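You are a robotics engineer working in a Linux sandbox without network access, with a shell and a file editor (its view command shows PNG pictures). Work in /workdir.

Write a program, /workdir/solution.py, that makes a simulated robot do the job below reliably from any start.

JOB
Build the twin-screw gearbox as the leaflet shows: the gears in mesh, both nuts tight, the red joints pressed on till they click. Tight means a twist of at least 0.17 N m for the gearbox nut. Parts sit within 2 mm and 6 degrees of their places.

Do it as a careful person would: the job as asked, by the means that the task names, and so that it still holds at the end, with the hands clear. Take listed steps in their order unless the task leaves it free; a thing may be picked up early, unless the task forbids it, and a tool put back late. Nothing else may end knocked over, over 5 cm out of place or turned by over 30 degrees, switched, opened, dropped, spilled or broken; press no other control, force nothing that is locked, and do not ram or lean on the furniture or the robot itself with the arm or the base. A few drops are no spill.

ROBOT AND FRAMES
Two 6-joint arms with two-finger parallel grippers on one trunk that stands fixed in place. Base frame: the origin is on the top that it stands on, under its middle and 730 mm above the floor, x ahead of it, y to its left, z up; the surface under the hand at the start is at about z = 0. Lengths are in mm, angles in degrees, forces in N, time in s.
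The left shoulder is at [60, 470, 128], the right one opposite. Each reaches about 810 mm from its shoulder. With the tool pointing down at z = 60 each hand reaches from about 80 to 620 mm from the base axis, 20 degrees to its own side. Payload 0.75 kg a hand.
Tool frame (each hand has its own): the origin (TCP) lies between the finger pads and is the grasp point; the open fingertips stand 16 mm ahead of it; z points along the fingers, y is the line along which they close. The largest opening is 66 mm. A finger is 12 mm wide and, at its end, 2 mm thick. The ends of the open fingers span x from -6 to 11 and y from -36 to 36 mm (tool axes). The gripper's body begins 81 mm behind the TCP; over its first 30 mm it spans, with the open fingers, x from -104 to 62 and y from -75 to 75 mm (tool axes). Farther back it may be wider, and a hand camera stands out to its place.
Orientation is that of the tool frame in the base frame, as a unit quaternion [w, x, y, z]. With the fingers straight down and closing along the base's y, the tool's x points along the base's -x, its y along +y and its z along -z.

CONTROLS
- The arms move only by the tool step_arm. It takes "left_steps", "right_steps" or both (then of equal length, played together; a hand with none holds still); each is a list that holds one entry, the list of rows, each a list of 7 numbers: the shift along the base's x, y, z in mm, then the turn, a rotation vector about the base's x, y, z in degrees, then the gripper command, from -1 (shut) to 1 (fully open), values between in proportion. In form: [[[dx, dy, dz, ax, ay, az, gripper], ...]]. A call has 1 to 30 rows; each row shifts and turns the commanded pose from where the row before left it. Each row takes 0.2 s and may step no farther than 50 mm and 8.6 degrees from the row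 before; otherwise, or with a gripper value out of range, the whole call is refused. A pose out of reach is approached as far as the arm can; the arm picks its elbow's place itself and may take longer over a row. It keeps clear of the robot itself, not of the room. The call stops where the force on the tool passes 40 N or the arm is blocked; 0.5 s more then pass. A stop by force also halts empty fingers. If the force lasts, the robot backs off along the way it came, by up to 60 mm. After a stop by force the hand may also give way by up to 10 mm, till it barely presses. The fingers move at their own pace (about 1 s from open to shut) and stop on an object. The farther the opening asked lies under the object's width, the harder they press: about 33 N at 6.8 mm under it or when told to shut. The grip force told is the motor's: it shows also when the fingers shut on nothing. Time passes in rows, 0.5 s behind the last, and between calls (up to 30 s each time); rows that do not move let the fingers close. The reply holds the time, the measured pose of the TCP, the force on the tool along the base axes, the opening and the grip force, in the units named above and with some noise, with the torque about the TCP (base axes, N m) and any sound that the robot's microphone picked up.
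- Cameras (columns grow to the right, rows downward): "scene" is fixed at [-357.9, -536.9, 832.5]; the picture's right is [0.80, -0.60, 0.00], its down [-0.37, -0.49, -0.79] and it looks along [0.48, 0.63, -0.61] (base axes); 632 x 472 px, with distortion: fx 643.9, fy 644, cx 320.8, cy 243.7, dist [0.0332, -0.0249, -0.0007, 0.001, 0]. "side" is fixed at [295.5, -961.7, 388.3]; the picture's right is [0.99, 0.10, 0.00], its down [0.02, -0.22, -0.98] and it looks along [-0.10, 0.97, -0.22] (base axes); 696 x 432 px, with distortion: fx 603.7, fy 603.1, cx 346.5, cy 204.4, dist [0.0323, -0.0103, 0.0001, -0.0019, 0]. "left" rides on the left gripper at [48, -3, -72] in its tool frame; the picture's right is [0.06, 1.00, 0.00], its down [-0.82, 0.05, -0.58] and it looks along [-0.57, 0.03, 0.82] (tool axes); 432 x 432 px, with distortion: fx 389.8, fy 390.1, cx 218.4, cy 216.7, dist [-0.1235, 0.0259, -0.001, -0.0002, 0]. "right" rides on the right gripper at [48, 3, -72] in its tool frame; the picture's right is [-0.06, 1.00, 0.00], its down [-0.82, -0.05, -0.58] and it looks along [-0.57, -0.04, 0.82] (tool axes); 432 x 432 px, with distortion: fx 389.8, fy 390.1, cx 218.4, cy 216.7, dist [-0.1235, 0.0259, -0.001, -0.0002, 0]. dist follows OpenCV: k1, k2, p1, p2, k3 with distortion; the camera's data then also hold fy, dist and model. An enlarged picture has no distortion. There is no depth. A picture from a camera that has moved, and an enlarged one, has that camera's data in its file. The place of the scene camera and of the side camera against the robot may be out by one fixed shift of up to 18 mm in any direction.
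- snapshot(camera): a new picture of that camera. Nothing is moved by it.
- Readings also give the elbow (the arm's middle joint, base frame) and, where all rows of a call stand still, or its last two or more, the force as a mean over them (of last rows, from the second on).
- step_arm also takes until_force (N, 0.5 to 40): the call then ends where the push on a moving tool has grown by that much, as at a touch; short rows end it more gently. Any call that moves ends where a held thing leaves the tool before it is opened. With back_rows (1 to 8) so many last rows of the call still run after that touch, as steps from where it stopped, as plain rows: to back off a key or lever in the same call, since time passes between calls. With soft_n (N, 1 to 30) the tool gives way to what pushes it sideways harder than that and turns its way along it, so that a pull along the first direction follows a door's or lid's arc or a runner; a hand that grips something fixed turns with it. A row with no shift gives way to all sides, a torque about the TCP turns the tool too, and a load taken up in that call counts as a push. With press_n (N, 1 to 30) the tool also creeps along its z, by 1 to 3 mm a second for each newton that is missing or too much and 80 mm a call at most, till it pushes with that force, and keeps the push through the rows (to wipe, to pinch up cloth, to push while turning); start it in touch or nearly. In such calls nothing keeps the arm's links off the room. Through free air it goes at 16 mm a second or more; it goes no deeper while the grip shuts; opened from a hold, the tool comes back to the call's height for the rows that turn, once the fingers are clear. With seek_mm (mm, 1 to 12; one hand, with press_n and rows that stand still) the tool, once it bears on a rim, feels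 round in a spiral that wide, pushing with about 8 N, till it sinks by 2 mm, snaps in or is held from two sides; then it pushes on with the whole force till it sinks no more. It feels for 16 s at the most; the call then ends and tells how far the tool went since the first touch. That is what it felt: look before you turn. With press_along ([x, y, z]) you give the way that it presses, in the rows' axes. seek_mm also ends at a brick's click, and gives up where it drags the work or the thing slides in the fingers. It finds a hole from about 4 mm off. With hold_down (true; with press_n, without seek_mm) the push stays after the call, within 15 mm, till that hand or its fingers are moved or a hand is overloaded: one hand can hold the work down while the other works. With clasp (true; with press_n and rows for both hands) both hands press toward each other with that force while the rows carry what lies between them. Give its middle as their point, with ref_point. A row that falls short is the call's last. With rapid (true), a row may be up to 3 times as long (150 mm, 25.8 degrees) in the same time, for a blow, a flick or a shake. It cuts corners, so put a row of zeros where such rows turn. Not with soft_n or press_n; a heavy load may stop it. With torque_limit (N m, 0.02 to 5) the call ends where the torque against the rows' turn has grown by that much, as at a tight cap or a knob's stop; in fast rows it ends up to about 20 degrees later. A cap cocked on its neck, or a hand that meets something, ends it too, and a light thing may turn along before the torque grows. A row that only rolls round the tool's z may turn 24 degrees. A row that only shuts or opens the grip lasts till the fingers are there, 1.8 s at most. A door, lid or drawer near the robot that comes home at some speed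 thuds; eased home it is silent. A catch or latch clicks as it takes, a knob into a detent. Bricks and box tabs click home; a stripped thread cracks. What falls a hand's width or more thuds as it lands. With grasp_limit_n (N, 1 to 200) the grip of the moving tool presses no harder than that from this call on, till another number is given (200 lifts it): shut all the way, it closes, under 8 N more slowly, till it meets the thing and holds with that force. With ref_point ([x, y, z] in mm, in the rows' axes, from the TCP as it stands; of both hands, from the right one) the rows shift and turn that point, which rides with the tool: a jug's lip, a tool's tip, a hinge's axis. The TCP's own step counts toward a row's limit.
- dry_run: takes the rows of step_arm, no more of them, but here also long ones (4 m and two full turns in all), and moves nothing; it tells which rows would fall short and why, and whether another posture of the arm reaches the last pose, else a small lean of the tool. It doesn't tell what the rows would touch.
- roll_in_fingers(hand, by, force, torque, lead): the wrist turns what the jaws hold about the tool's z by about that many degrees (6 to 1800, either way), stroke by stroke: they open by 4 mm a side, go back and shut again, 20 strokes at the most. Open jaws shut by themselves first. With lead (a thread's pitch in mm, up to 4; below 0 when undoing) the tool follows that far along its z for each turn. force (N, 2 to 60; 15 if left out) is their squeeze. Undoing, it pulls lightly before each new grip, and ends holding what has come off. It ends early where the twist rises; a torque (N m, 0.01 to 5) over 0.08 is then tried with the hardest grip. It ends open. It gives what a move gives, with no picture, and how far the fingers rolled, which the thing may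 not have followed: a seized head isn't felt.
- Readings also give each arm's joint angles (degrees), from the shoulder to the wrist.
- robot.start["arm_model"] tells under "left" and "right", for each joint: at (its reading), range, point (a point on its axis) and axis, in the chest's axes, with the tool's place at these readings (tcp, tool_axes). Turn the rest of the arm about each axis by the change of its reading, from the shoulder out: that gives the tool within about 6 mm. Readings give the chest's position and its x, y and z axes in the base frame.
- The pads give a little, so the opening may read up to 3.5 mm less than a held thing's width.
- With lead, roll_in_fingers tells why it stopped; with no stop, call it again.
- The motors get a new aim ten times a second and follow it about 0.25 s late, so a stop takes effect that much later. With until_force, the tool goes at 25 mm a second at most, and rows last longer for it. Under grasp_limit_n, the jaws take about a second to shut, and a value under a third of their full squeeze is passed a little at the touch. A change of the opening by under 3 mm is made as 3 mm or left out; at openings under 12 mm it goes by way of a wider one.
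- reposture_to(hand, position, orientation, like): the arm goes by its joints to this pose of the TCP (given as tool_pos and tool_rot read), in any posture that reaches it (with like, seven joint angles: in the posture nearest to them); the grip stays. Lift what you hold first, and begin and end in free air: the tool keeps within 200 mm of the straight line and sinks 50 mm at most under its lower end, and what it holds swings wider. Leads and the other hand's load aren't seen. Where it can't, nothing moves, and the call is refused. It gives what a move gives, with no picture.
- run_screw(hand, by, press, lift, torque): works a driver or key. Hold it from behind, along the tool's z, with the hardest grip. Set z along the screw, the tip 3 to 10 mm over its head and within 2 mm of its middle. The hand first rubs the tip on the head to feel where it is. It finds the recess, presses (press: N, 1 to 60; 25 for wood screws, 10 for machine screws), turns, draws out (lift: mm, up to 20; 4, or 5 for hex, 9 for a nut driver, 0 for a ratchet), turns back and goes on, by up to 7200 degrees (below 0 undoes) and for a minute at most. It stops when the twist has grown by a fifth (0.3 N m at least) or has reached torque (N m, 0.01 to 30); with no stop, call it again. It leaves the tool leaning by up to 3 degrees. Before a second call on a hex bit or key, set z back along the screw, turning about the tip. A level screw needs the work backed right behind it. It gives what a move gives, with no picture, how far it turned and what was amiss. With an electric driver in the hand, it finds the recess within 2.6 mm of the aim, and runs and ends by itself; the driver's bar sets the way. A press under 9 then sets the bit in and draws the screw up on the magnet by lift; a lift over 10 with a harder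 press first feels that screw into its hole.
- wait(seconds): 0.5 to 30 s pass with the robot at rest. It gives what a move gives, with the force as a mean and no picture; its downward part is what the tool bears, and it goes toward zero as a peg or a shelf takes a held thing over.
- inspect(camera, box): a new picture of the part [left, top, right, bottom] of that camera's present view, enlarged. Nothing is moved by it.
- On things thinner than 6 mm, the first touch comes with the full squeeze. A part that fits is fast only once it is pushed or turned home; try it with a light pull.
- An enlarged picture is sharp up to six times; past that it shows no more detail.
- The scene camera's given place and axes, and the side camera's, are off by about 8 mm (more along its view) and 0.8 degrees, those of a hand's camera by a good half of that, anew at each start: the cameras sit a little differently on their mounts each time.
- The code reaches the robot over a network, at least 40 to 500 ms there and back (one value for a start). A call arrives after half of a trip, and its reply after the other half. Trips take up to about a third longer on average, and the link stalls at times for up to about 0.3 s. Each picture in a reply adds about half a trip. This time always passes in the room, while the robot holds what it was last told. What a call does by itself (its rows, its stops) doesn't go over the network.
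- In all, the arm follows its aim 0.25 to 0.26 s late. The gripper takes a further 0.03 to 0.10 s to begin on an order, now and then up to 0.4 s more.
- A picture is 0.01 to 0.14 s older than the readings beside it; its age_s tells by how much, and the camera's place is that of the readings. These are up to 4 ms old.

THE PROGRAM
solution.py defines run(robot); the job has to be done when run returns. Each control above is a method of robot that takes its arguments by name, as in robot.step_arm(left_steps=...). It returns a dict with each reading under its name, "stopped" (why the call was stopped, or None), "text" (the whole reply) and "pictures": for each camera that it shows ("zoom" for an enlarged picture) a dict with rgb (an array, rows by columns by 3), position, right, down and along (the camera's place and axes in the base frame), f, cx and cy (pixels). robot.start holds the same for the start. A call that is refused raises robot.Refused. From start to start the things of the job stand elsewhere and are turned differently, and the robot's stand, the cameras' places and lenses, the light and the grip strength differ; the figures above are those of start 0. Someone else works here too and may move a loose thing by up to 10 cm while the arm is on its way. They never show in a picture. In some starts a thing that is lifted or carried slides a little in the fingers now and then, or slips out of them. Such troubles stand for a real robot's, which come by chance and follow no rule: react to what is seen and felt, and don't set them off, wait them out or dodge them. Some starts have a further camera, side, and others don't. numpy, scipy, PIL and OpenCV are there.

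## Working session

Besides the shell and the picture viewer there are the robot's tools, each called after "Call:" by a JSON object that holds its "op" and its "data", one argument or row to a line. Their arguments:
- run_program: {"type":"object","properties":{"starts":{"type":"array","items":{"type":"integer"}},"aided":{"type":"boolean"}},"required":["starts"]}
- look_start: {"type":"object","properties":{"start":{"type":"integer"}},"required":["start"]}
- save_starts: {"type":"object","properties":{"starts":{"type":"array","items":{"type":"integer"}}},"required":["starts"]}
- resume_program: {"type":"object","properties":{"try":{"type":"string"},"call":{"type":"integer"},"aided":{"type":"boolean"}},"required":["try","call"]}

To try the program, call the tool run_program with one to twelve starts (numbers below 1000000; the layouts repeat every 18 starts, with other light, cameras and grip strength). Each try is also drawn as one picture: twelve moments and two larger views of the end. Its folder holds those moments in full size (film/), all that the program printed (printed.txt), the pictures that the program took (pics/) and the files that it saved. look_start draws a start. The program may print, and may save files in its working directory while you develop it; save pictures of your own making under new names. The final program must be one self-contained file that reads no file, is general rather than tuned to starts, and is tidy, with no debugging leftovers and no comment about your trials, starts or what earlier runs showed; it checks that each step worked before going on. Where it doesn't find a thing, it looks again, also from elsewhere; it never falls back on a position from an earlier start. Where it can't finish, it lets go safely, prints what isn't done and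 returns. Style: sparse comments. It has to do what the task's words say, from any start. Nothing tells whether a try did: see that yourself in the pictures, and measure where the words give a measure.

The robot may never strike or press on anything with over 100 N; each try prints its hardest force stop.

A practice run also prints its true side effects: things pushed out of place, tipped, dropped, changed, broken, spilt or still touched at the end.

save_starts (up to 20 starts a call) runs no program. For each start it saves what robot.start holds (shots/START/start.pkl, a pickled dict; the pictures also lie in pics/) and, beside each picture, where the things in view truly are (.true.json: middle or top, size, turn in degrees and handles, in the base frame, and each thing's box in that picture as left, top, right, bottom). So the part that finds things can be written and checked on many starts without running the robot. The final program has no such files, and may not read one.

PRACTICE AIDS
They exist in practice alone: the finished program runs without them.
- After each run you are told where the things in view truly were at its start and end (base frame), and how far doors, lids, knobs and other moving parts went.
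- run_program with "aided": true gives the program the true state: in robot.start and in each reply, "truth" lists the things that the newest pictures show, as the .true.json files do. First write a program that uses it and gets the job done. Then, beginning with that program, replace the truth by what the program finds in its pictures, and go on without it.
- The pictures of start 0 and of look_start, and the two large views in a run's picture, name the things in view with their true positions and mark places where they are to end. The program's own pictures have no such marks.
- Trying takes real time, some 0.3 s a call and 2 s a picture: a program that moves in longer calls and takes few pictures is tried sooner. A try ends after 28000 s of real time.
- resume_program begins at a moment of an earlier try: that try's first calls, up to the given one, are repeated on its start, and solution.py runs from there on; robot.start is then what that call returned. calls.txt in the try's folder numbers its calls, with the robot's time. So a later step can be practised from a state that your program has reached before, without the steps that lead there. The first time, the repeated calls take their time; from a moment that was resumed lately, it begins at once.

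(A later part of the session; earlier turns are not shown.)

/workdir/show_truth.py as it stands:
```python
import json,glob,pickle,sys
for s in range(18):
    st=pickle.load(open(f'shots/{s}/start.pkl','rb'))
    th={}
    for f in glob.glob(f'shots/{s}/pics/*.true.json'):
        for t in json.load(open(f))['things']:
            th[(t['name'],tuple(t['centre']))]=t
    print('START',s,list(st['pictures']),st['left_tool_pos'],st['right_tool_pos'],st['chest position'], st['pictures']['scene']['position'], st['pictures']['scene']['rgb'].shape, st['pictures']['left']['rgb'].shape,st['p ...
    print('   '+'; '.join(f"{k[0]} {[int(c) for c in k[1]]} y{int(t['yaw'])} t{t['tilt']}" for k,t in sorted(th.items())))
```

View /workdir/pics/m_scene0.png

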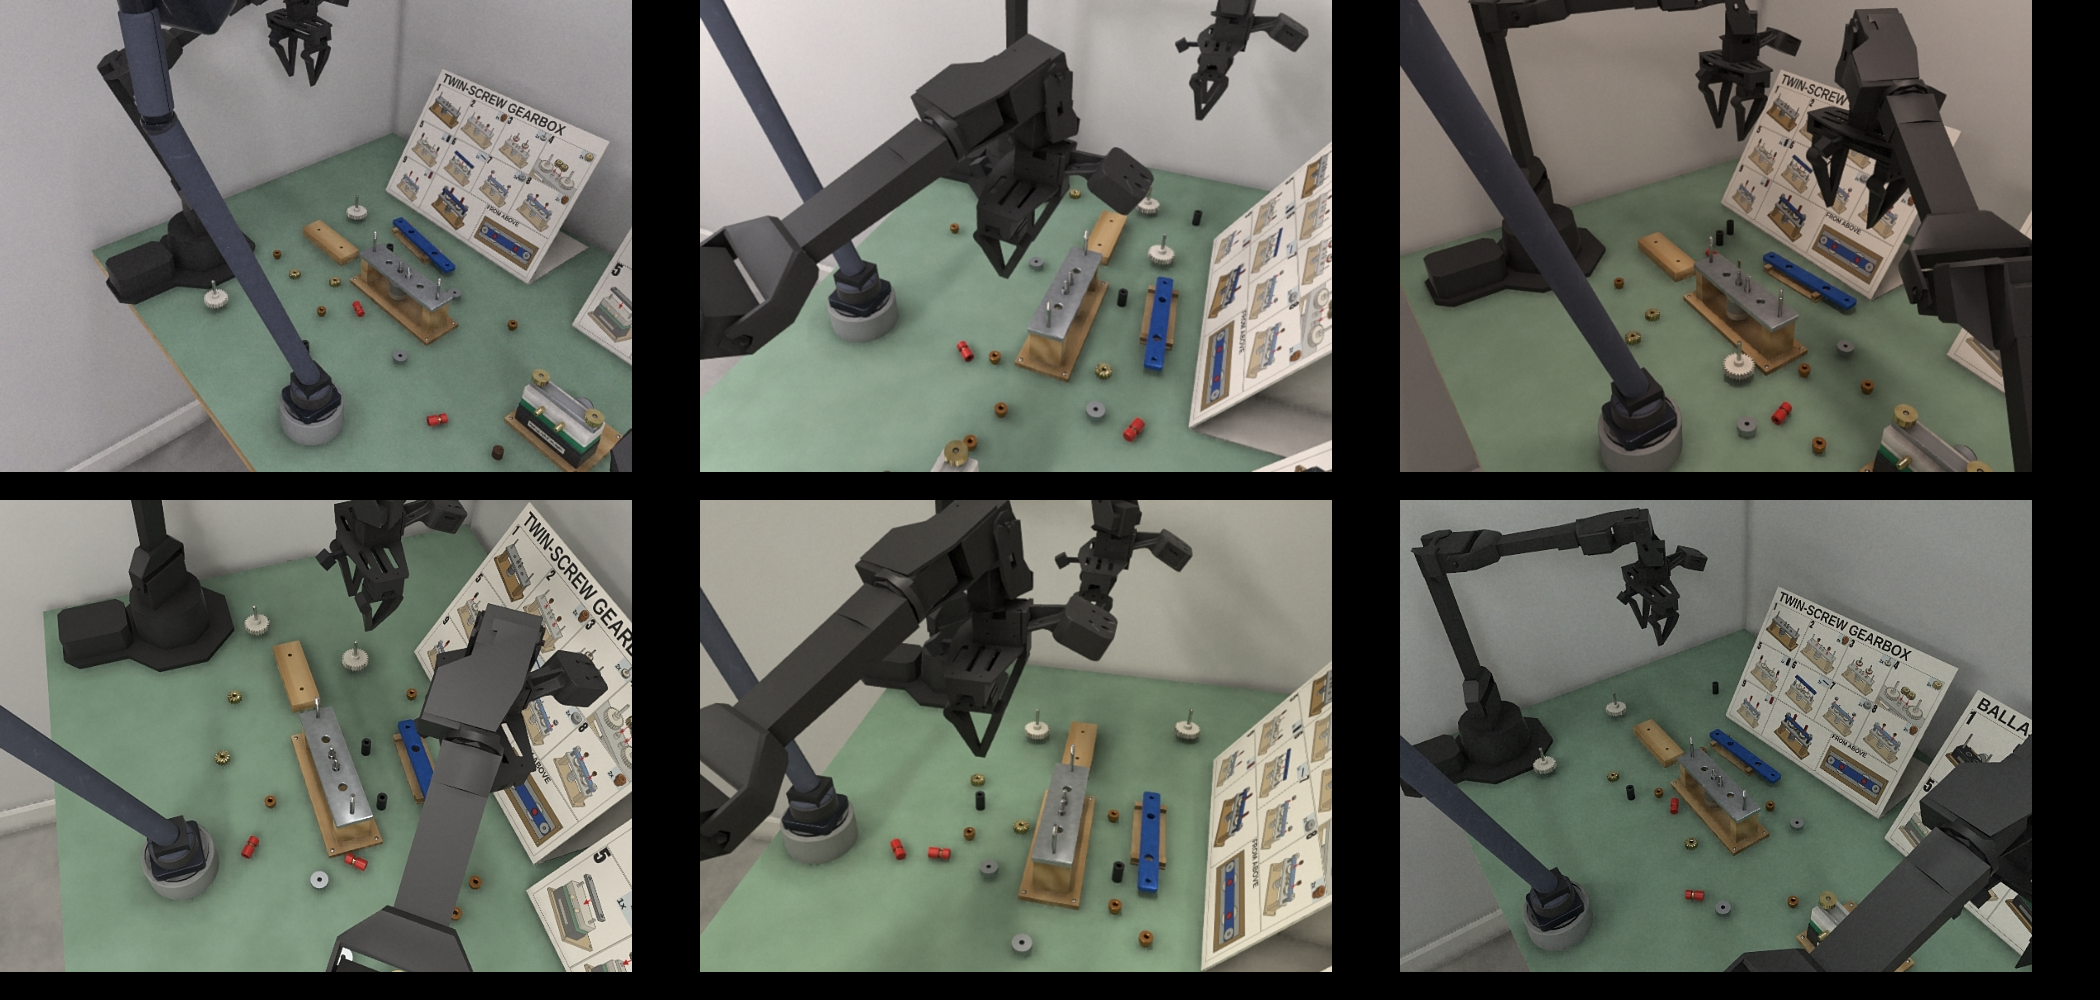

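View /workdir/pics/m_scene1.png

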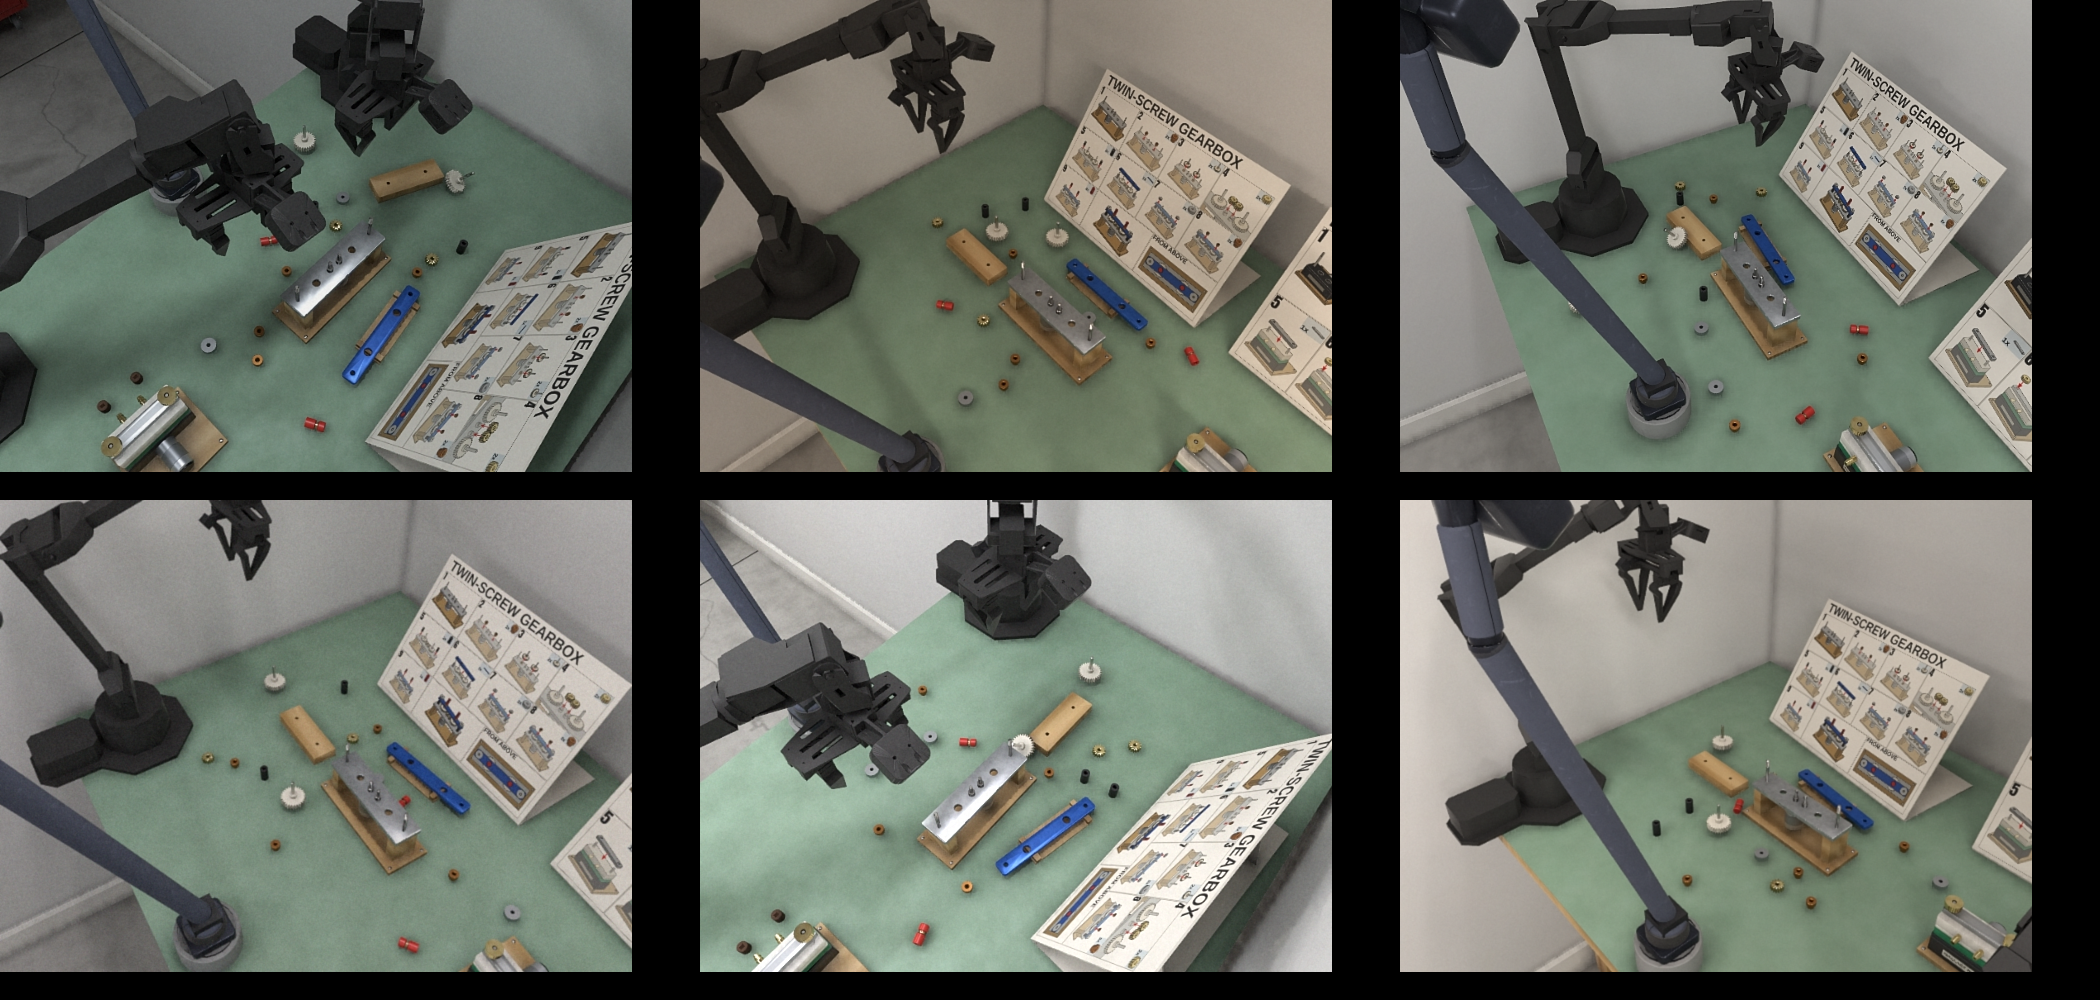

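View /workdir/pics/m_scene2.png

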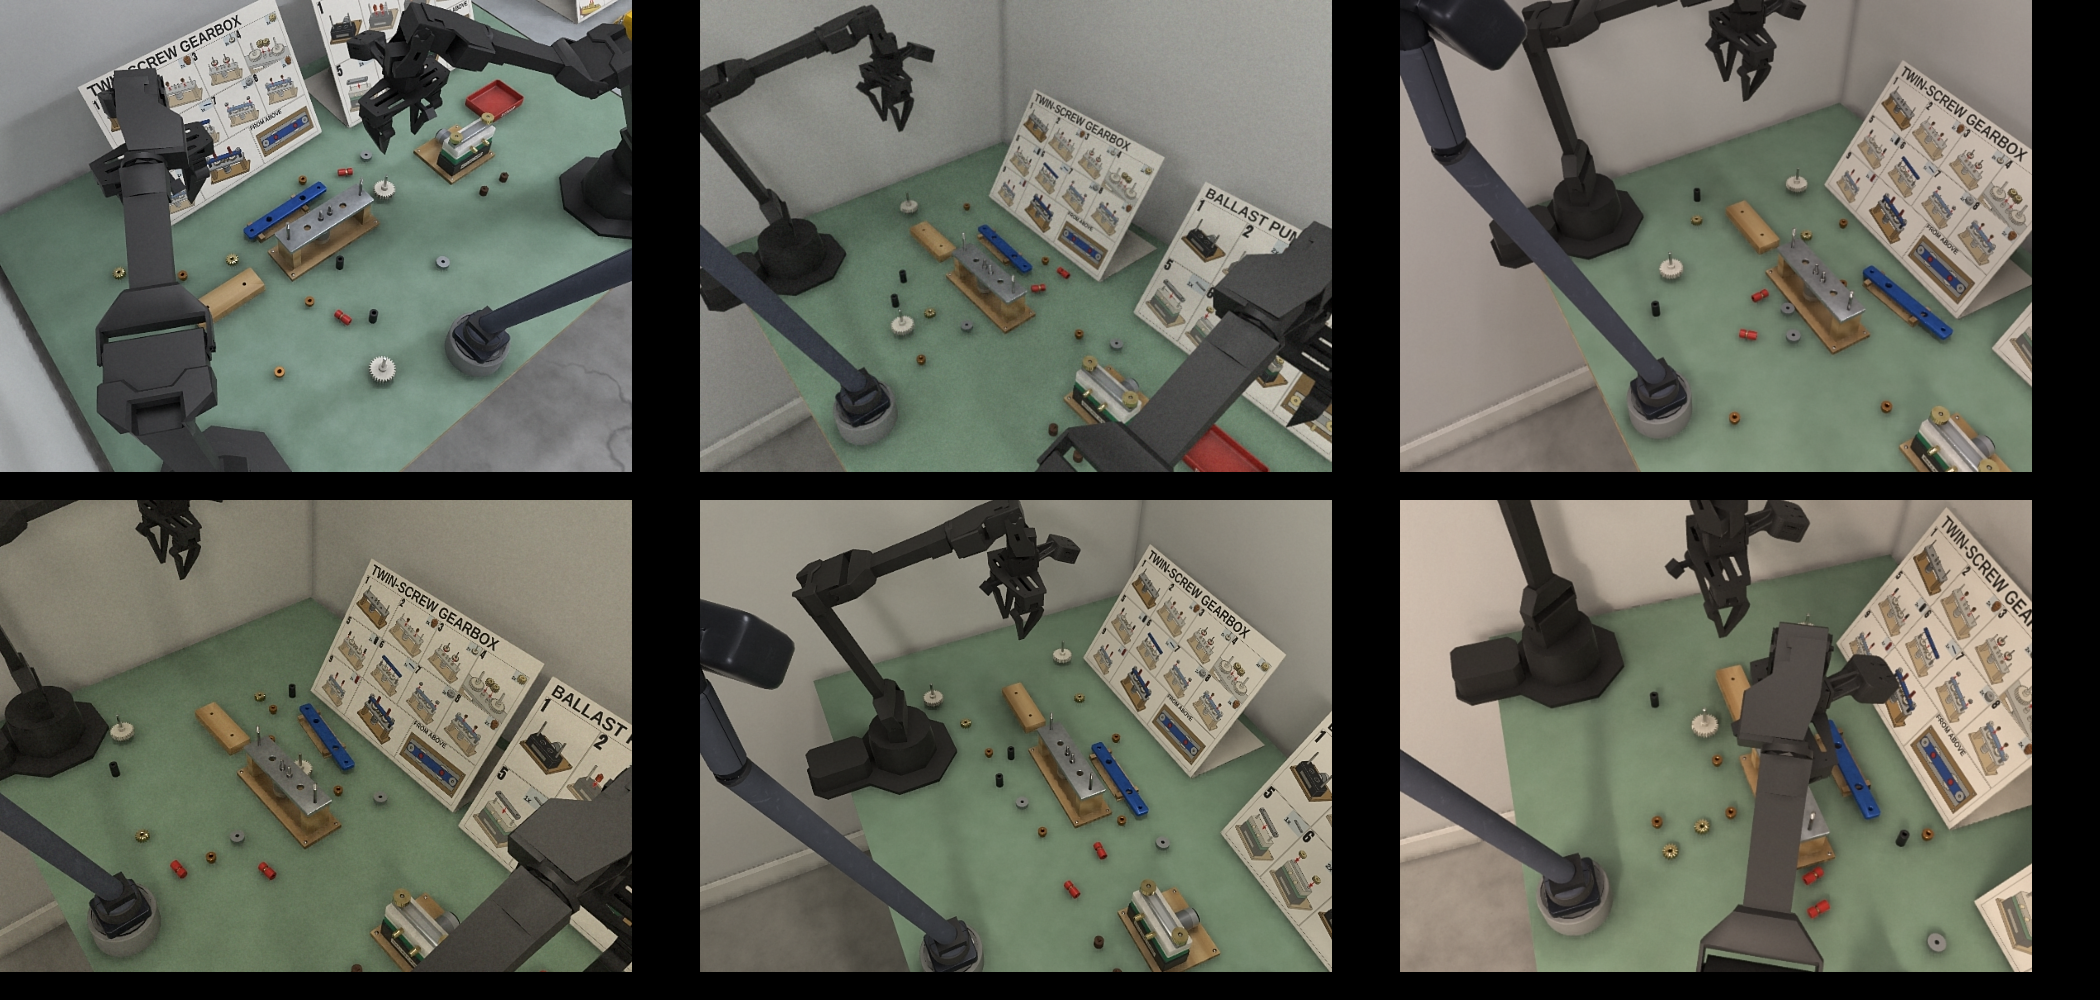

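```bash
cd /workdir; cat > solution.py <<'E'
import numpy as np
from PIL import Image
def run(robot):
    def sv(r,name):
        for k,p in r['pictures'].items():
            Image.fromarray(p['rgb']).save(f'{name}_{k}.png')
            print(name,k,{a:(b if a!='rgb' else b.shape) for a,b in p.items()})
        print(r['text'])
    print(robot.start.get('truth'))
    print([a for a in dir(robot) if not a.startswith('_')])
    sv(robot.inspect(camera='scene',box=[380,60,620,290]),'leaf')
    sv(robot.inspect(camera='scene',box=[420,70,520,160]),'leaf1')
    sv(robot.inspect(camera='scene',box=[490,100,610,210]),'leaf2')
    sv(robot.inspect(camera='scene',box=[385,125,505,235]),'leaf3')
    sv(robot.inspect(camera='scene',box=[460,170,580,285]),'leaf4')
    sv(robot.inspect(camera='scene',box=[340,220,470,345]),'base')
    sv(robot.inspect(camera='side',box=[350,210,490,320]),'baseside')
    sv(robot.inspect(camera='left',box=[150,50,222,122]),'gear')
    sv(robot.step_arm(left_steps=[[[0,-20,0,0,0,0,1]]*10]),'mv')
    sv(robot.wait(seconds=1),'w')
    print(robot.dry_run(left_steps=[[[0,-200,0,0,0,0,1]]*3]))
E
```

```text
(no output)
```

Call:
{"op": "run_program", "data": {
  "starts": [0],
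  "aided": true
}}

```text
start 0: the program ran to its end; ended at 10 s after 11 calls; force stops 0; side effects: none; picture: runs/002_start0/film.png
truly, at the start (base frame, mm): bronze bush middle [151.0, 178.0, 8.0], turned -98.0 degrees; bronze bush middle [178.0, 369.0, 8.0], turned -99.0 degrees; bronze bush middle [403.0, -59.0, 8.0], turned 109.0 degrees; bronze bush middle [341.0, 140.0, 8.0], turned 62.0 degrees; large gear middle [7.0, 318.0, 32.0], turned 69.0 degrees; small gear middle [224.0, 231.0, 6.0], turned 165.0 degrees; spacer sleeve middle [70.0, 117.0, 14.0], turned -158.0 degrees; large gear middle [396.0, 375.0, 32.0], turned -164.0 degrees; small gear middle [174.0, 299.0, 6.0], turned -115.0 degrees; spacer sleeve middle [367.0, 233.0, 14.0], turned -91.0 degrees; bearing bar middle [434.0, 206.0, 17.0], turned -99.0 degrees; gearbox nut middle [191.0, 6.0, 7.0], turned -36.0 degrees; drive joint middle [211.0, 142.0, 8.0], turned -110.0 degrees; gearbox nut middle [381.0, 62.0, 7.0], turned -121.0 degrees; drive joint middle [151.0, -124.0, 8.0], turned -24.0 degrees; pump nut middle [270.0, -295.0, 96.0], turned -90.0 degrees
truly, at the end (base frame, mm): bronze bush middle [151.0, 178.0, 8.0], turned -98.0 degrees; bronze bush middle [178.0, 369.0, 8.0], turned -99.0 degrees; bronze bush middle [403.0, -59.0, 8.0], turned 109.0 degrees; bronze bush middle [341.0, 140.0, 8.0], turned 62.0 degrees; large gear middle [7.0, 318.0, 32.0], turned 69.0 degrees; small gear middle [224.0, 231.0, 6.0], turned 165.0 degrees; spacer sleeve middle [70.0, 117.0, 14.0], turned -158.0 degrees; large gear middle [396.0, 375.0, 32.0], turned -164.0 degrees; small gear middle [174.0, 299.0, 6.0], turned -115.0 degrees; spacer sleeve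 middle [367.0, 233.0, 14.0], turned -91.0 degrees; bearing bar middle [434.0, 206.0, 17.0], turned -99.0 degrees; gearbox nut middle [191.0, 6.0, 7.0], turned -36.0 degrees; drive joint middle [211.0, 142.0, 8.0], turned -110.0 degrees; gearbox nut middle [381.0, 62.0, 7.0], turned -121.0 degrees; drive joint middle [151.0, -124.0, 8.0], turned -24.0 degrees; pump nut middle [270.0, -295.0, 96.0], turned -90.0 degrees
 is at the shoulder); short by 100.0 mm and 0.0 degrees; no clear posture reaches the last pose from here)', 'left hand would fall short': 'row 1, 2, 3 (row 1: joint 5 at its end (1 is at the shoulder); short by 100.0 mm and 0.0 degrees; no clear posture reaches the last pose from here)', 'truth': [{'name': 'bronze bush', 'centre': [151.0, 178.0, 8.0], 'size': [17.0, 17.0, 15.0], 'yaw': -98.0, 'tilt': 0, 'foot_top_z': [0.0, 15.0]}, {'name': 'bronze bush', 'centre': [178.0, 369.0, 8.0], 'size': [17.0, 17.0, 15.0], 'yaw': -99.0, 'tilt': 0, 'foot_top_z': [0.0, 15.0]}, {'name': 'bronze bush', 'centre': [403.0, -59.0, 8.0], 'size': [17.0, 17.0, 15.0], 'yaw': 109.0, 'tilt': 0, 'foot_top_z': [0.0, 15.0]}, {'name': 'bronze bush', 'centre': [341.0, 140.0, 8.0], 'size': [17.0, 17.0, 15.0], 'yaw': 62.0, 'tilt': 0, 'foot_top_z': [0.0, 15.0]}, {'name': 'large gear', 'centre': [7.0, 318.0, 32.0], 'size': [45.0, 45.0, 64.0], 'yaw': 69.0, 'tilt': 0, 'foot_top_z': [0.0, 64.0]}, {'name': 'small gear', 'centre': [224.0, 231.0, 6.0], 'size': [24.0, 23.0, 11.0], 'yaw': 165.0, 'tilt': 0, 'foot_top_z': [0.0, 11.0]}, {'name': 'spacer sleeve', 'centre': [70.0, 117.0, 14.0], 'size': [15.0, 15.0, 28.0], 'yaw': -158.0, 'tilt': 0, 'foot_top_z': [0.0, 28.0]}, {'name': 'large gear', 'centre': [396.0, 375.0, 32.0], 'size': [45.0, 45.0, 64.0], 'yaw': -164.0, 'tilt': 0, 'foot_top_z': [0.0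, 64.0]}, {'name': 'small gear', 'centre': [174.0, 299.0, 6.0], 'size': [24.0, 23.0, 11.0], 'yaw': -115.0, 'tilt': 0, 'foot_top_z': [0.0, 11.0]}, {'name': 'spacer sleeve', 'centre': [367.0, 233.0, 14.0], 'size': [15.0, 15.0, 28.0], 'yaw': -91.0, 'tilt': 0, 'foot_top_z': [0.0, 28.0]}, {'name': 'bearing bar', 'centre': [434.0, 206.0, 17.0], 'size': [194.0, 26.0, 8.0], 'yaw': -99.0, 'tilt': 0, 'foot_top_z': [13.0, 21.0]}, {'name': 'gearbox nut', 'centre': [191.0, 6.0, 7.0], 'size': [25.0, 25.0, 13.0], 'yaw': -36.0, 'tilt': 0, 'foot_top_z': [0.0, 13.0]}, {'name': 'drive joint', 'centre': [211.0, 142.0, 8.0], 'size': [15.0, 15.0, 30.0], 'yaw': -110.0, 'tilt': 90, 'foot_top_z': [0.0, 15.0]}, {'name': 'gearbox nut', 'centre': [381.0, 62.0, 7.0], 'size': [25.0, 25.0, 13.0], 'yaw': -121.0, 'tilt': 0, 'foot_top_z': [0.0, 13.0]}, {'name': 'drive joint', 'centre': [151.0, -124.0, 8.0], 'size': [15.0, 15.0, 30.0], 'yaw': -24.0, 'tilt': 90, 'foot_top_z': [0.0, 15.0]}, {'name': 'pump nut', 'centre': [270.0, -295.0, 96.0], 'size': [25.0, 25.0, 13.0], 'yaw': -90.0, 'tilt': 0, 'foot_top_z': [90.0, 103.0]}], 'pictures': {}}
```

```bash
cd /workdir; ls -R runs/002_start0 | head -80; cat runs/002_start0/calls.txt; cut -c1-700 runs/002_start0/printed.txt | sed -n '2,400p' | grep -v '^right_\|^chest' | head -90
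```

```text
runs/002_start0:
base_zoom.png
baseside_zoom.png
calls.txt
film
film.png
gear_zoom.png
leaf1_zoom.png
leaf2_zoom.png
leaf3_zoom.png
leaf4_zoom.png
leaf_zoom.png
pics
printed.txt
solution.py

runs/002_start0/film:
00_0s.png
01_0s.png
02_0s.png
03_8s.png
04_8s.png
05_8s.png
06_8s.png
07_8s.png
08_8s.png
09_10s.png
10_10s.png
11_10s.png

runs/002_start0/pics:
000_left.json
000_left.png
000_right.json
000_right.png
000_scene.json
000_scene.png
000_side.json
000_side.png
001_zoom.json
001_zoom.png
002_zoom.json
002_zoom.png
003_zoom.json
003_zoom.png
004_zoom.json
004_zoom.png
005_zoom.json
005_zoom.png
006_zoom.json
006_zoom.png
007_zoom.json
007_zoom.png
008_zoom.json
008_zoom.png
1 0.2 s inspect
2 0.8 s inspect
3 1.4 s inspect
4 2.0 s inspect
5 2.6 s inspect
6 3.2 s inspect
7 3.9 s inspect
8 4.5 s inspect
9 7.7 s step_arm
10 9.5 s wait
11 9.8 s dry_run
['Refused', 'start']
leaf zoom {'position': array([-357.9, -536.9,  832.5]), 'right': array([ 0.8001, -0.5999,  0.    ]), 'down': array([-0.3661, -0.4883, -0.7921]), 'along': array([ 0.4752,  0.6338, -0.6103]), 'f': 1326.4, 'cx': -39.8, 'cy': 376.9, 'age_s': 0.078, 'rgb': (472, 632, 3)}
2.06 times; it has an f, cx and cy of its own
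leaf1 zoom {'position': array([-357.9, -536.9,  832.5]), 'right': array([ 0.8001, -0.5999,  0.    ]), 'down': array([-0.3661, -0.4883, -0.7921]), 'along': array([ 0.4752,  0.6338, -0.6103]), 'f': 3392.2, 'cx': -466.7, 'cy': 911.3, 'age_s': 0.088, 'rgb': (472, 632, 3)}
5.27 times; it has an f, cx and cy of its own
leaf2 zoom {'position': array([-357.9, -536.9,  832.5]), 'right': array([ 0.8001, -0.5999,  0.    ]), 'down': array([-0.3661, -0.4883, -0.7921]), 'along': array([ 0.4752,  0.6338, -0.6103]), 'f': 2773.3, 'cx': -665.3, 'cy': 615.9, 'age_s': 0.098, 'rgb': (472, 632, 3)}
4.31 times; it has an f, cx and cy of its own
leaf3 zoom {'position': array([-357.9, -536.9,  832.5]), 'right': array([ 0.8001, -0.5999,  0.    ]), 'down': array([-0.3661, -0.4883, -0.7921]), 'along': array([ 0.4752,  0.6338, -0.6103]), 'f': 2771.2, 'cx': -216.9, 'cy': 509.5, 'age_s': 0.076, 'rgb': (472, 632, 3)}
4.30 times; it has an f, cx and cy of its own
leaf4 zoom {'position': array([-357.9, -536.9,  832.5]), 'right': array([ 0.8001, -0.5999,  0.    ]), 'down': array([-0.3661, -0.4883, -0.7921]), 'along': array([ 0.4752,  0.6338, -0.6103]), 'f': 2651.9, 'cx': -500.5, 'cy': 302.4, 'age_s': 0.096, 'rgb': (472, 632, 3)}
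4.12 times; it has an f, cx and cy of its own
base zoom {'position': array([-357.9, -536.9,  832.5]), 'right': array([ 0.8001, -0.5999,  0.    ]), 'down': array([-0.3661, -0.4883, -0.7921]), 'along': array([ 0.4752,  0.6338, -0.6103]), 'f': 2435.1, 'cx': -1.9, 'cy': 89.6, 'age_s': 0.073, 'rgb': (472, 632, 3)}
3.78 times; it has an f, cx and cy of its own
baseside zoom {'position': array([ 295.5, -961.7,  388.3]), 'right': array([0.9946, 0.1037, 0.    ]), 'down': array([ 0.0229, -0.2195, -0.9753]), 'along': array([-0.1012,  0.9701, -0.2207]), 'f': 2383.6, 'cx': 57.8, 'cy': -22.3, 'age_s': 0.073, 'rgb': (434, 696, 3)}
3.95 times; it has an f, cx and cy of its own
gear zoom {'position': array([249.1, 424. , 427.9]), 'right': array([-0.0599,  0.9982,  0.0042]), 'down': array([0.824 , 0.0471, 0.5646]), 'along': array([ 0.5634,  0.0373, -0.8253]), 'f': 2227.8, 'cx': 406.0, 'cy': 976.3, 'age_s': 0.076, 'rgb': (432, 432, 3)}
5.72 times; it has an f, cx and cy of its own
clock: 7.7
left_tool_pos: [295.5, 227.2, 353.2]
left_tool_rot: [-0.005, -0.001, 1.0, 0.007]
left_contact_force: [-4.1, 6.0, -6.9]
left_ft_torque: [-0.02, -0.08, 0.0]
left_gripper_width: 65.9
left_finger_force: 0.0
left_joint angles: [46.0, 2.0, 0.0, 62.9, -0.1, 116.1, 45.9]
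left_elbow: [109.0, 420.1, 426.0]
left joints allow a turn about the tool's z of: [220.0, -120.0]
clock: 9.5
left_tool_pos: [295.3, 226.7, 353.5]
left_tool_rot: [-0.005, 0.0, 1.0, 0.005]
left_contact_force: [-2.6, 2.0, -3.7]
left_mean force: [-2.52, 2.44, -3.11]
left_ft_torque: [0.07, -0.02, 0.01]
left_gripper_width: 65.9
left_finger_force: 0.1
left_joint angles: [46.0, 2.0, 0.0, 62.8, 0.0, 116.1, 45.9]
left_elbow: [109.0, 420.1, 426.0]
{'stopped': None, 'text': 'left hand would fall short: row 1, 2, 3 (row 1: joint 5 at its end (1 is at the shoulder); short by 100.0 mm and 0.0 degrees; no clear posture reaches the last pose from here)', 'left hand would fall short': 'row 1, 2, 3 (row 1: joint 5 at its end (1 is at the shoulder); short by 100.0 mm and 0.0 degrees; no clear posture reaches the last pose from here)', 'truth': [{'name': 'bronze bush', 'centre': [151.0, 178.0, 8.0], 'size': [17.0, 17.0, 15.0], 'yaw': -98.0, 'tilt': 0, 'foot_top_z': [0.0, 15.0]}, {'name': 'bronze bush', 'centre': [178.0, 369.0, 8.0], 'size': [17.0, 17.0, 15.0], 'yaw': -99.0, 'tilt': 0, 'foot_top_z': [0.0, 15.0]}, {'name': 'bronze bush', 'centre'
```

```bash
cd /workdir; cat > mont.py <<'E'
import sys
from PIL import Image, ImageDraw
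def mont(files,out,cols=3,scale=1.0,label=True):
    ims=[Image.open(f).convert('RGB') if isinstance(f,str) else f for f in files]
    if scale!=1: ims=[i.resize((int(i.width*scale),int(i.height*scale)),Image.LANCZOS) for i in ims]
    w=max(i.width for i in ims);h=max(i.height for i in ims)
    rows=(len(ims)+cols-1)//cols
    W=Image.new('RGB',(w*cols,h*rows))
    d=ImageDraw.Draw(W)
    for k,i in enumerate(ims):
        W.paste(i,(w*(k%cols),h*(k//cols)))
        if label and isinstance(files[k],str): d.text((w*(k%cols)+3,h*(k//cols)+3),files[k].split('/')[-1][:-4],fill=(255,255,0))
    W.save(out)
if __name__=='__main__':
    mont(sys.argv[4:],sys.argv[1],int(sys.argv[2]),float(sys.argv[3]))
E
cd runs/002_start0; python3 ../../mont.py ../../pics/m.png 3 1 leaf1_zoom.png leaf2_zoom.png leaf3_zoom.png leaf4_zoom.png base_zoom.png baseside_zoom.png
```

```text
(no output)
```

View /workdir/pics/m.png

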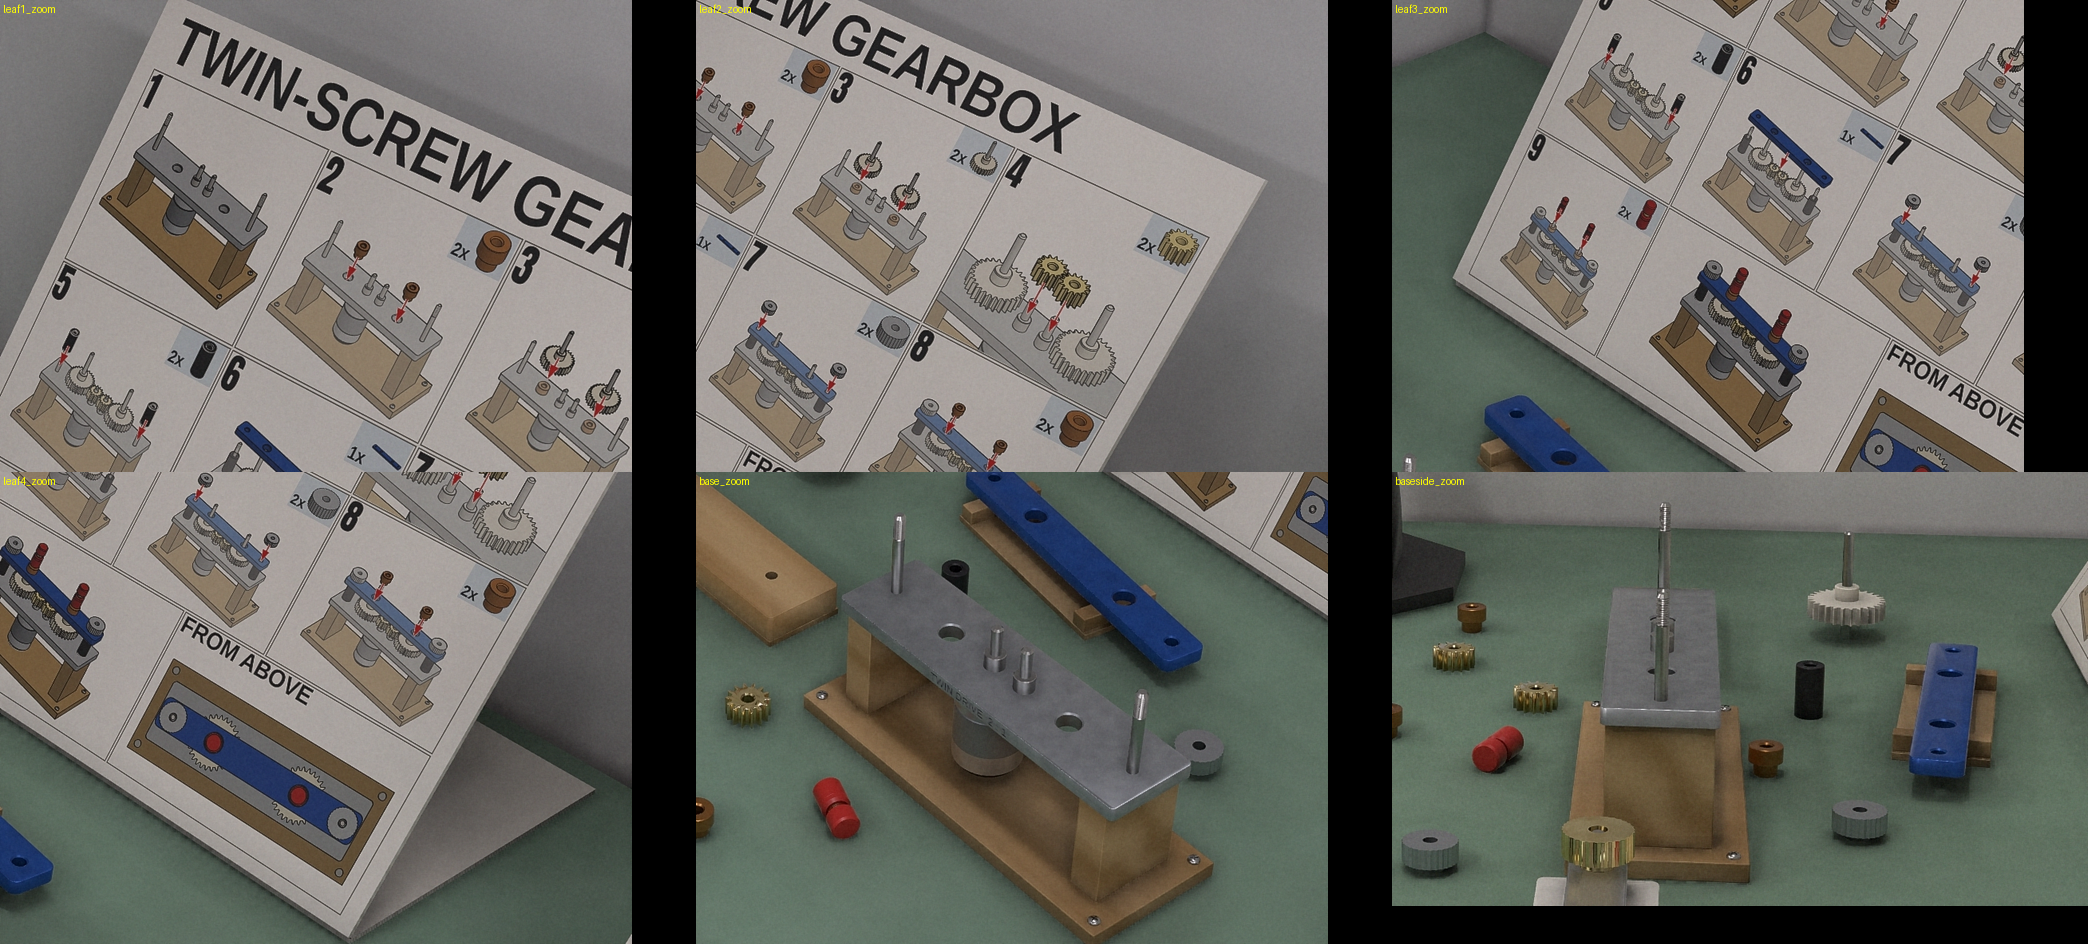

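```bash
cd /workdir
cat > solution.py <<'E'
import numpy as np, pickle
from scipy.spatial.transform import Rotation as Rot
def q2R(q): return Rot.from_quat([q[1],q[2],q[3],q[0]]).as_matrix()
DOWN=np.diag([-1.,1,-1])
def Rz(a): return Rot.from_euler('z',a,degrees=True).as_matrix()
def run(robot):
    h='left'
    st={'r':robot.start,'g':1}
    log=[]
    def pose(r=None):
        r=r or st['r']; return np.array(r[h+'_tool_pos']),q2R(r[h+'_tool_rot'])
    cmd=list(pose())
    def step(rows,**k):
        r=robot.step_arm(**{h+'_steps':[[list(map(float,x)) for x in rows]]},**k); st['r']=r
        for x in rows:
            cmd[0]=cmd[0]+np.array(x[:3]); cmd[1]=Rot.from_rotvec(x[3:6],degrees=True).as_matrix()@cmd[1]
        p,R=pose()
        print(f"t={r['clock']:.1f} cmd={np.round(cmd[0],1)} p={p} e={np.round(p-cmd[0],1)} er={np.round(Rot.from_matrix(R@cmd[1].T).as_rotvec(degrees=True),2)} F={r[h+'_contact_force']} q={r[h+'_joint angles']} {r['stopped']}")
        return r
    def goto(p,R,v=25):
        d=np.array(p)-cmd[0]; w=Rot.from_matrix(R@cmd[1].T).as_rotvec(degrees=True)
        n=int(max(1,np.ceil(np.linalg.norm(d)/v),np.ceil(np.linalg.norm(w)/7)))
        return step([[*(d/n),*(w/n),st['g']]]*n)
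    def snap(box=None,cam=h):
        r=robot.snapshot(camera=cam) if box is None else robot.inspect(camera=cam,box=box)
        log.append((r,st['r'])); return r
    goto([290,180,200],DOWN)
    print('zero'); 
    for i in range(3): step([[0,0,0,0,0,0,1]])
    r=snap(); print(r['text'], list(r))
    for ax in range(3):
        print('axis',ax)
        for s in [1]*6+[-1]*8:
            d=[0]*7; d[ax]=s*0.5; d[6]=1
            step([d])
    goto([310,180,150],DOWN); snap(); snap([108,0,324,216]); 
    goto([290,180,170],Rz(-90)@DOWN); snap()
    goto([290,210,170],Rz(-90)@DOWN); snap([108,108,324,324])
    goto([211,142,60],Rz(-20)@DOWN); snap(); snap([144,40,288,184])
    goto([224,231,60],Rz(-20)@DOWN); snap([144,40,288,184])
    goto([151,178,60],Rz(-50)@DOWN); snap([144,40,288,184])
    goto([191,6,60],Rz(-50)@DOWN); snap([144,40,288,184])
    goto([191,100,160],Rz(-50)@DOWN)
    goto([396,375,160],Rz(0)@DOWN)
    goto([396,375,100],Rz(0)@DOWN); snap([108,0,324,216])
    st['g']=-1; step([[0,0,0,0,0,0,-1]]); snap()
    pickle.dump(log,open('log.pkl','wb'))
E
```

```text
(no output)
```

Call:
{"op": "run_program", "data": {
  "starts": [0]
}}

```text
start 0: the program ran to its end; ended at 79 s after 69 calls; force stops 0; side effects: none; picture: runs/003_start0/film.png
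truly, at the start (base frame, mm): bronze bush middle [151.0, 178.0, 8.0], turned -98.0 degrees; bronze bush middle [178.0, 369.0, 8.0], turned -99.0 degrees; bronze bush middle [403.0, -59.0, 8.0], turned 109.0 degrees; bronze bush middle [341.0, 140.0, 8.0], turned 62.0 degrees; large gear middle [7.0, 318.0, 32.0], turned 69.0 degrees; small gear middle [224.0, 231.0, 6.0], turned 165.0 degrees; spacer sleeve middle [70.0, 117.0, 14.0], turned -158.0 degrees; large gear middle [396.0, 375.0, 32.0], turned -164.0 degrees; small gear middle [174.0, 299.0, 6.0], turned -115.0 degrees; spacer sleeve middle [367.0, 233.0, 14.0], turned -91.0 degrees; bearing bar middle [434.0, 206.0, 17.0], turned -99.0 degrees; gearbox nut middle [191.0, 6.0, 7.0], turned -36.0 degrees; drive joint middle [211.0, 142.0, 8.0], turned -110.0 degrees; gearbox nut middle [381.0, 62.0, 7.0], turned -121.0 degrees; drive joint middle [151.0, -124.0, 8.0], turned -24.0 degrees; pump nut middle [270.0, -295.0, 96.0], turned -90.0 degrees
truly, at the end (base frame, mm): bronze bush middle [151.0, 178.0, 8.0], turned -98.0 degrees; bronze bush middle [178.0, 369.0, 8.0], turned -99.0 degrees; bronze bush middle [403.0, -59.0, 8.0], turned 109.0 degrees; bronze bush middle [341.0, 140.0, 8.0], turned 62.0 degrees; large gear middle [7.0, 318.0, 32.0], turned 69.0 degrees; small gear middle [224.0, 231.0, 6.0], turned 165.0 degrees; spacer sleeve middle [70.0, 117.0, 14.0], turned -158.0 degrees; large gear middle [396.0, 375.0, 32.0], turned -164.0 degrees; small gear middle [174.0, 299.0, 6.0], turned -115.0 degrees; spacer sleeve middle [367.0, 233.0, 14.0], turned -91.0 degrees; bearing bar middle [434.0, 206.0, 17.0], turned -99.0 degrees; gearbox nut middle [191.0, 6.0, 7.0], turned -36.0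 degrees; drive joint middle [211.0, 142.0, 8.0], turned -110.0 degrees; gearbox nut middle [381.0, 62.0, 7.0], turned -121.0 degrees; drive joint middle [151.0, -124.0, 8.0], turned -24.0 degrees; gear holder middle [290.0, 335.0, 10.0], turned -90.0 degrees
 e=[-0.6  1.1 -2.2] er=[ 0.57 -0.11 -0.11] F=[-0.4, 0.0, 0.6] q=[52.0, 2.4, 0.0, 92.7, -0.4, 85.4, 51.9] None
t=46.4 cmd=[289.  179.  200.5] p=[288.4 180.  198.8] e=[-0.6  1.  -1.7] er=[ 0.57 -0.11 -0.11] F=[-0.3, 0.2, 0.7] q=[52.0, 2.4, 0.0, 92.7, -0.4, 85.4, 51.9] None
t=47.4 cmd=[289. 179. 200.] p=[288.8 179.5 198.7] e=[-0.2  0.5 -1.3] er=[ 0.46 -0.23 -0.11] F=[2.5, -2.9, 3.6] q=[52.0, 2.4, 0.0, 92.7, -0.4, 85.2, 51.9] None
t=48.5 cmd=[289.  179.  199.5] p=[288.7 179.5 198.5] e=[-0.3  0.5 -1. ] er=[ 0.46 -0.23 -0.11] F=[2.2, -2.0, 3.5] q=[52.0, 2.4, 0.0, 92.8, -0.4, 85.2, 51.9] None
t=49.5 cmd=[289. 179. 199.] p=[288.9 179.2 198.2] e=[-0.1  0.2 -0.8] er=[ 0.46 -0.23 -0.11] F=[1.1, -2.2, 3.6] q=[52.0, 2.4, 0.0, 92.8, -0.4, 85.0, 51.9] None
t=50.9 cmd=[310. 180. 150.] p=[308.2 178.5 152.6] e=[-1.8 -1.5  2.6] er=[ 0.23 -0.46 -0.11] F=[0.1, -1.0, 2.5] q=[49.8, 5.9, 0.0, 97.2, -0.4, 76.8, 49.7] None
t=55.3 cmd=[290. 180. 170.] p=[290.2 180.7 161.4] e=[ 0.2  0.7 -8.6] er=[0.81 1.3  0.49] F=[2.2, -3.3, -1.0] q=[51.2, 4.1, 0.0, 97.7, 0.5, 79.6, -38.4] None
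t=57.0 cmd=[290. 210. 170.] p=[288.8 209.2 164.7] e=[-1.2 -0.8 -5.3] er=[0.41 1.05 0.16] F=[4.7, -5.5, 0.8] q=[48.4, -0.5, 0.0, 102.8, 0.5, 78.6, -41.7] None
t=60.5 cmd=[211. 142.  60.] p=[211.  143.4  62.9] e=[0.  1.4 2.9] er=[ 0.17 -0.38  0.08] F=[0.0, -1.3, 3.1] q=[65.4, 8.3, 0.0, 112.6, -0.4, 59.2, 45.7] None
t=63.0 cmd=[224. 231.  60.] p=[223.6 232.2  58.4] e=[-0.4  1.2 -1.6] er=[0.83 0.09 0.08] F=[3.2, -5.7, -1.5] q=[55.7, -2.6, 0.0, 127.7, -0.4, 55.6, 36.0] None
t=65.3 cmd=[151. 178.  60.] p=[150.2 182.8  60.1] e=[-0.8  4.8  0.1] er=[ 0.16 -0.2   0.46] F=[-1.4, 5.2, -0.2] q=[72.7, -1.1, 0.0, 125.5, -0.2, 55.8, 23.3] None
t=68.2 cmd=[191.   6.  60.] p=[192.   12.1  56. ] e=[ 1.   6.1 -4. ] er=[ 0.31 -0.15  0.31] F=[-2.0, 8.2, -0.5] q=[74.0, 28.9, 0.0, 81.8, -0.2, 69.6, 24.4] None
t=70.7 cmd=[191. 100. 160.] p=[190.7  96.8 153. ] e=[-0.3 -3.2 -7. ] er=[0.56 0.12 0.31] F=[2.1, -8.5, -0.5] q=[70.8, 8.7, 0.0, 93.4, -0.1, 78.5, 21.0] None
t=74.3 cmd=[396. 375. 160.] p=[391.4 376.  159. ] e=[-4.6  1.  -1. ] er=[-0.11 -0.   -0.23] F=[-5.4, 1.4, -2.3] q=[15.8, -1.2, 0.0, 104.8, 0.1, 76.5, 15.5] None
t=75.7 cmd=[396. 375. 100.] p=[394.6 375.  104. ] e=[-1.4  0.   4. ] er=[-0.34 -0.34 -0.11] F=[0.3, 0.2, 3.0] q=[15.7, 2.4, 0.0, 111.5, 0.2, 65.7, 15.5] None
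t=78.0 cmd=[396. 375. 100.] p=[394.3 374.9 102.2] e=[-1.7 -0.1  2.2] er=[-0.23 -0.34  0.  ] F=[-0.5, 0.5, 2.5] q=[15.8, 2.5, 0.0, 111.7, 0.1, 65.5, 15.8] None
```

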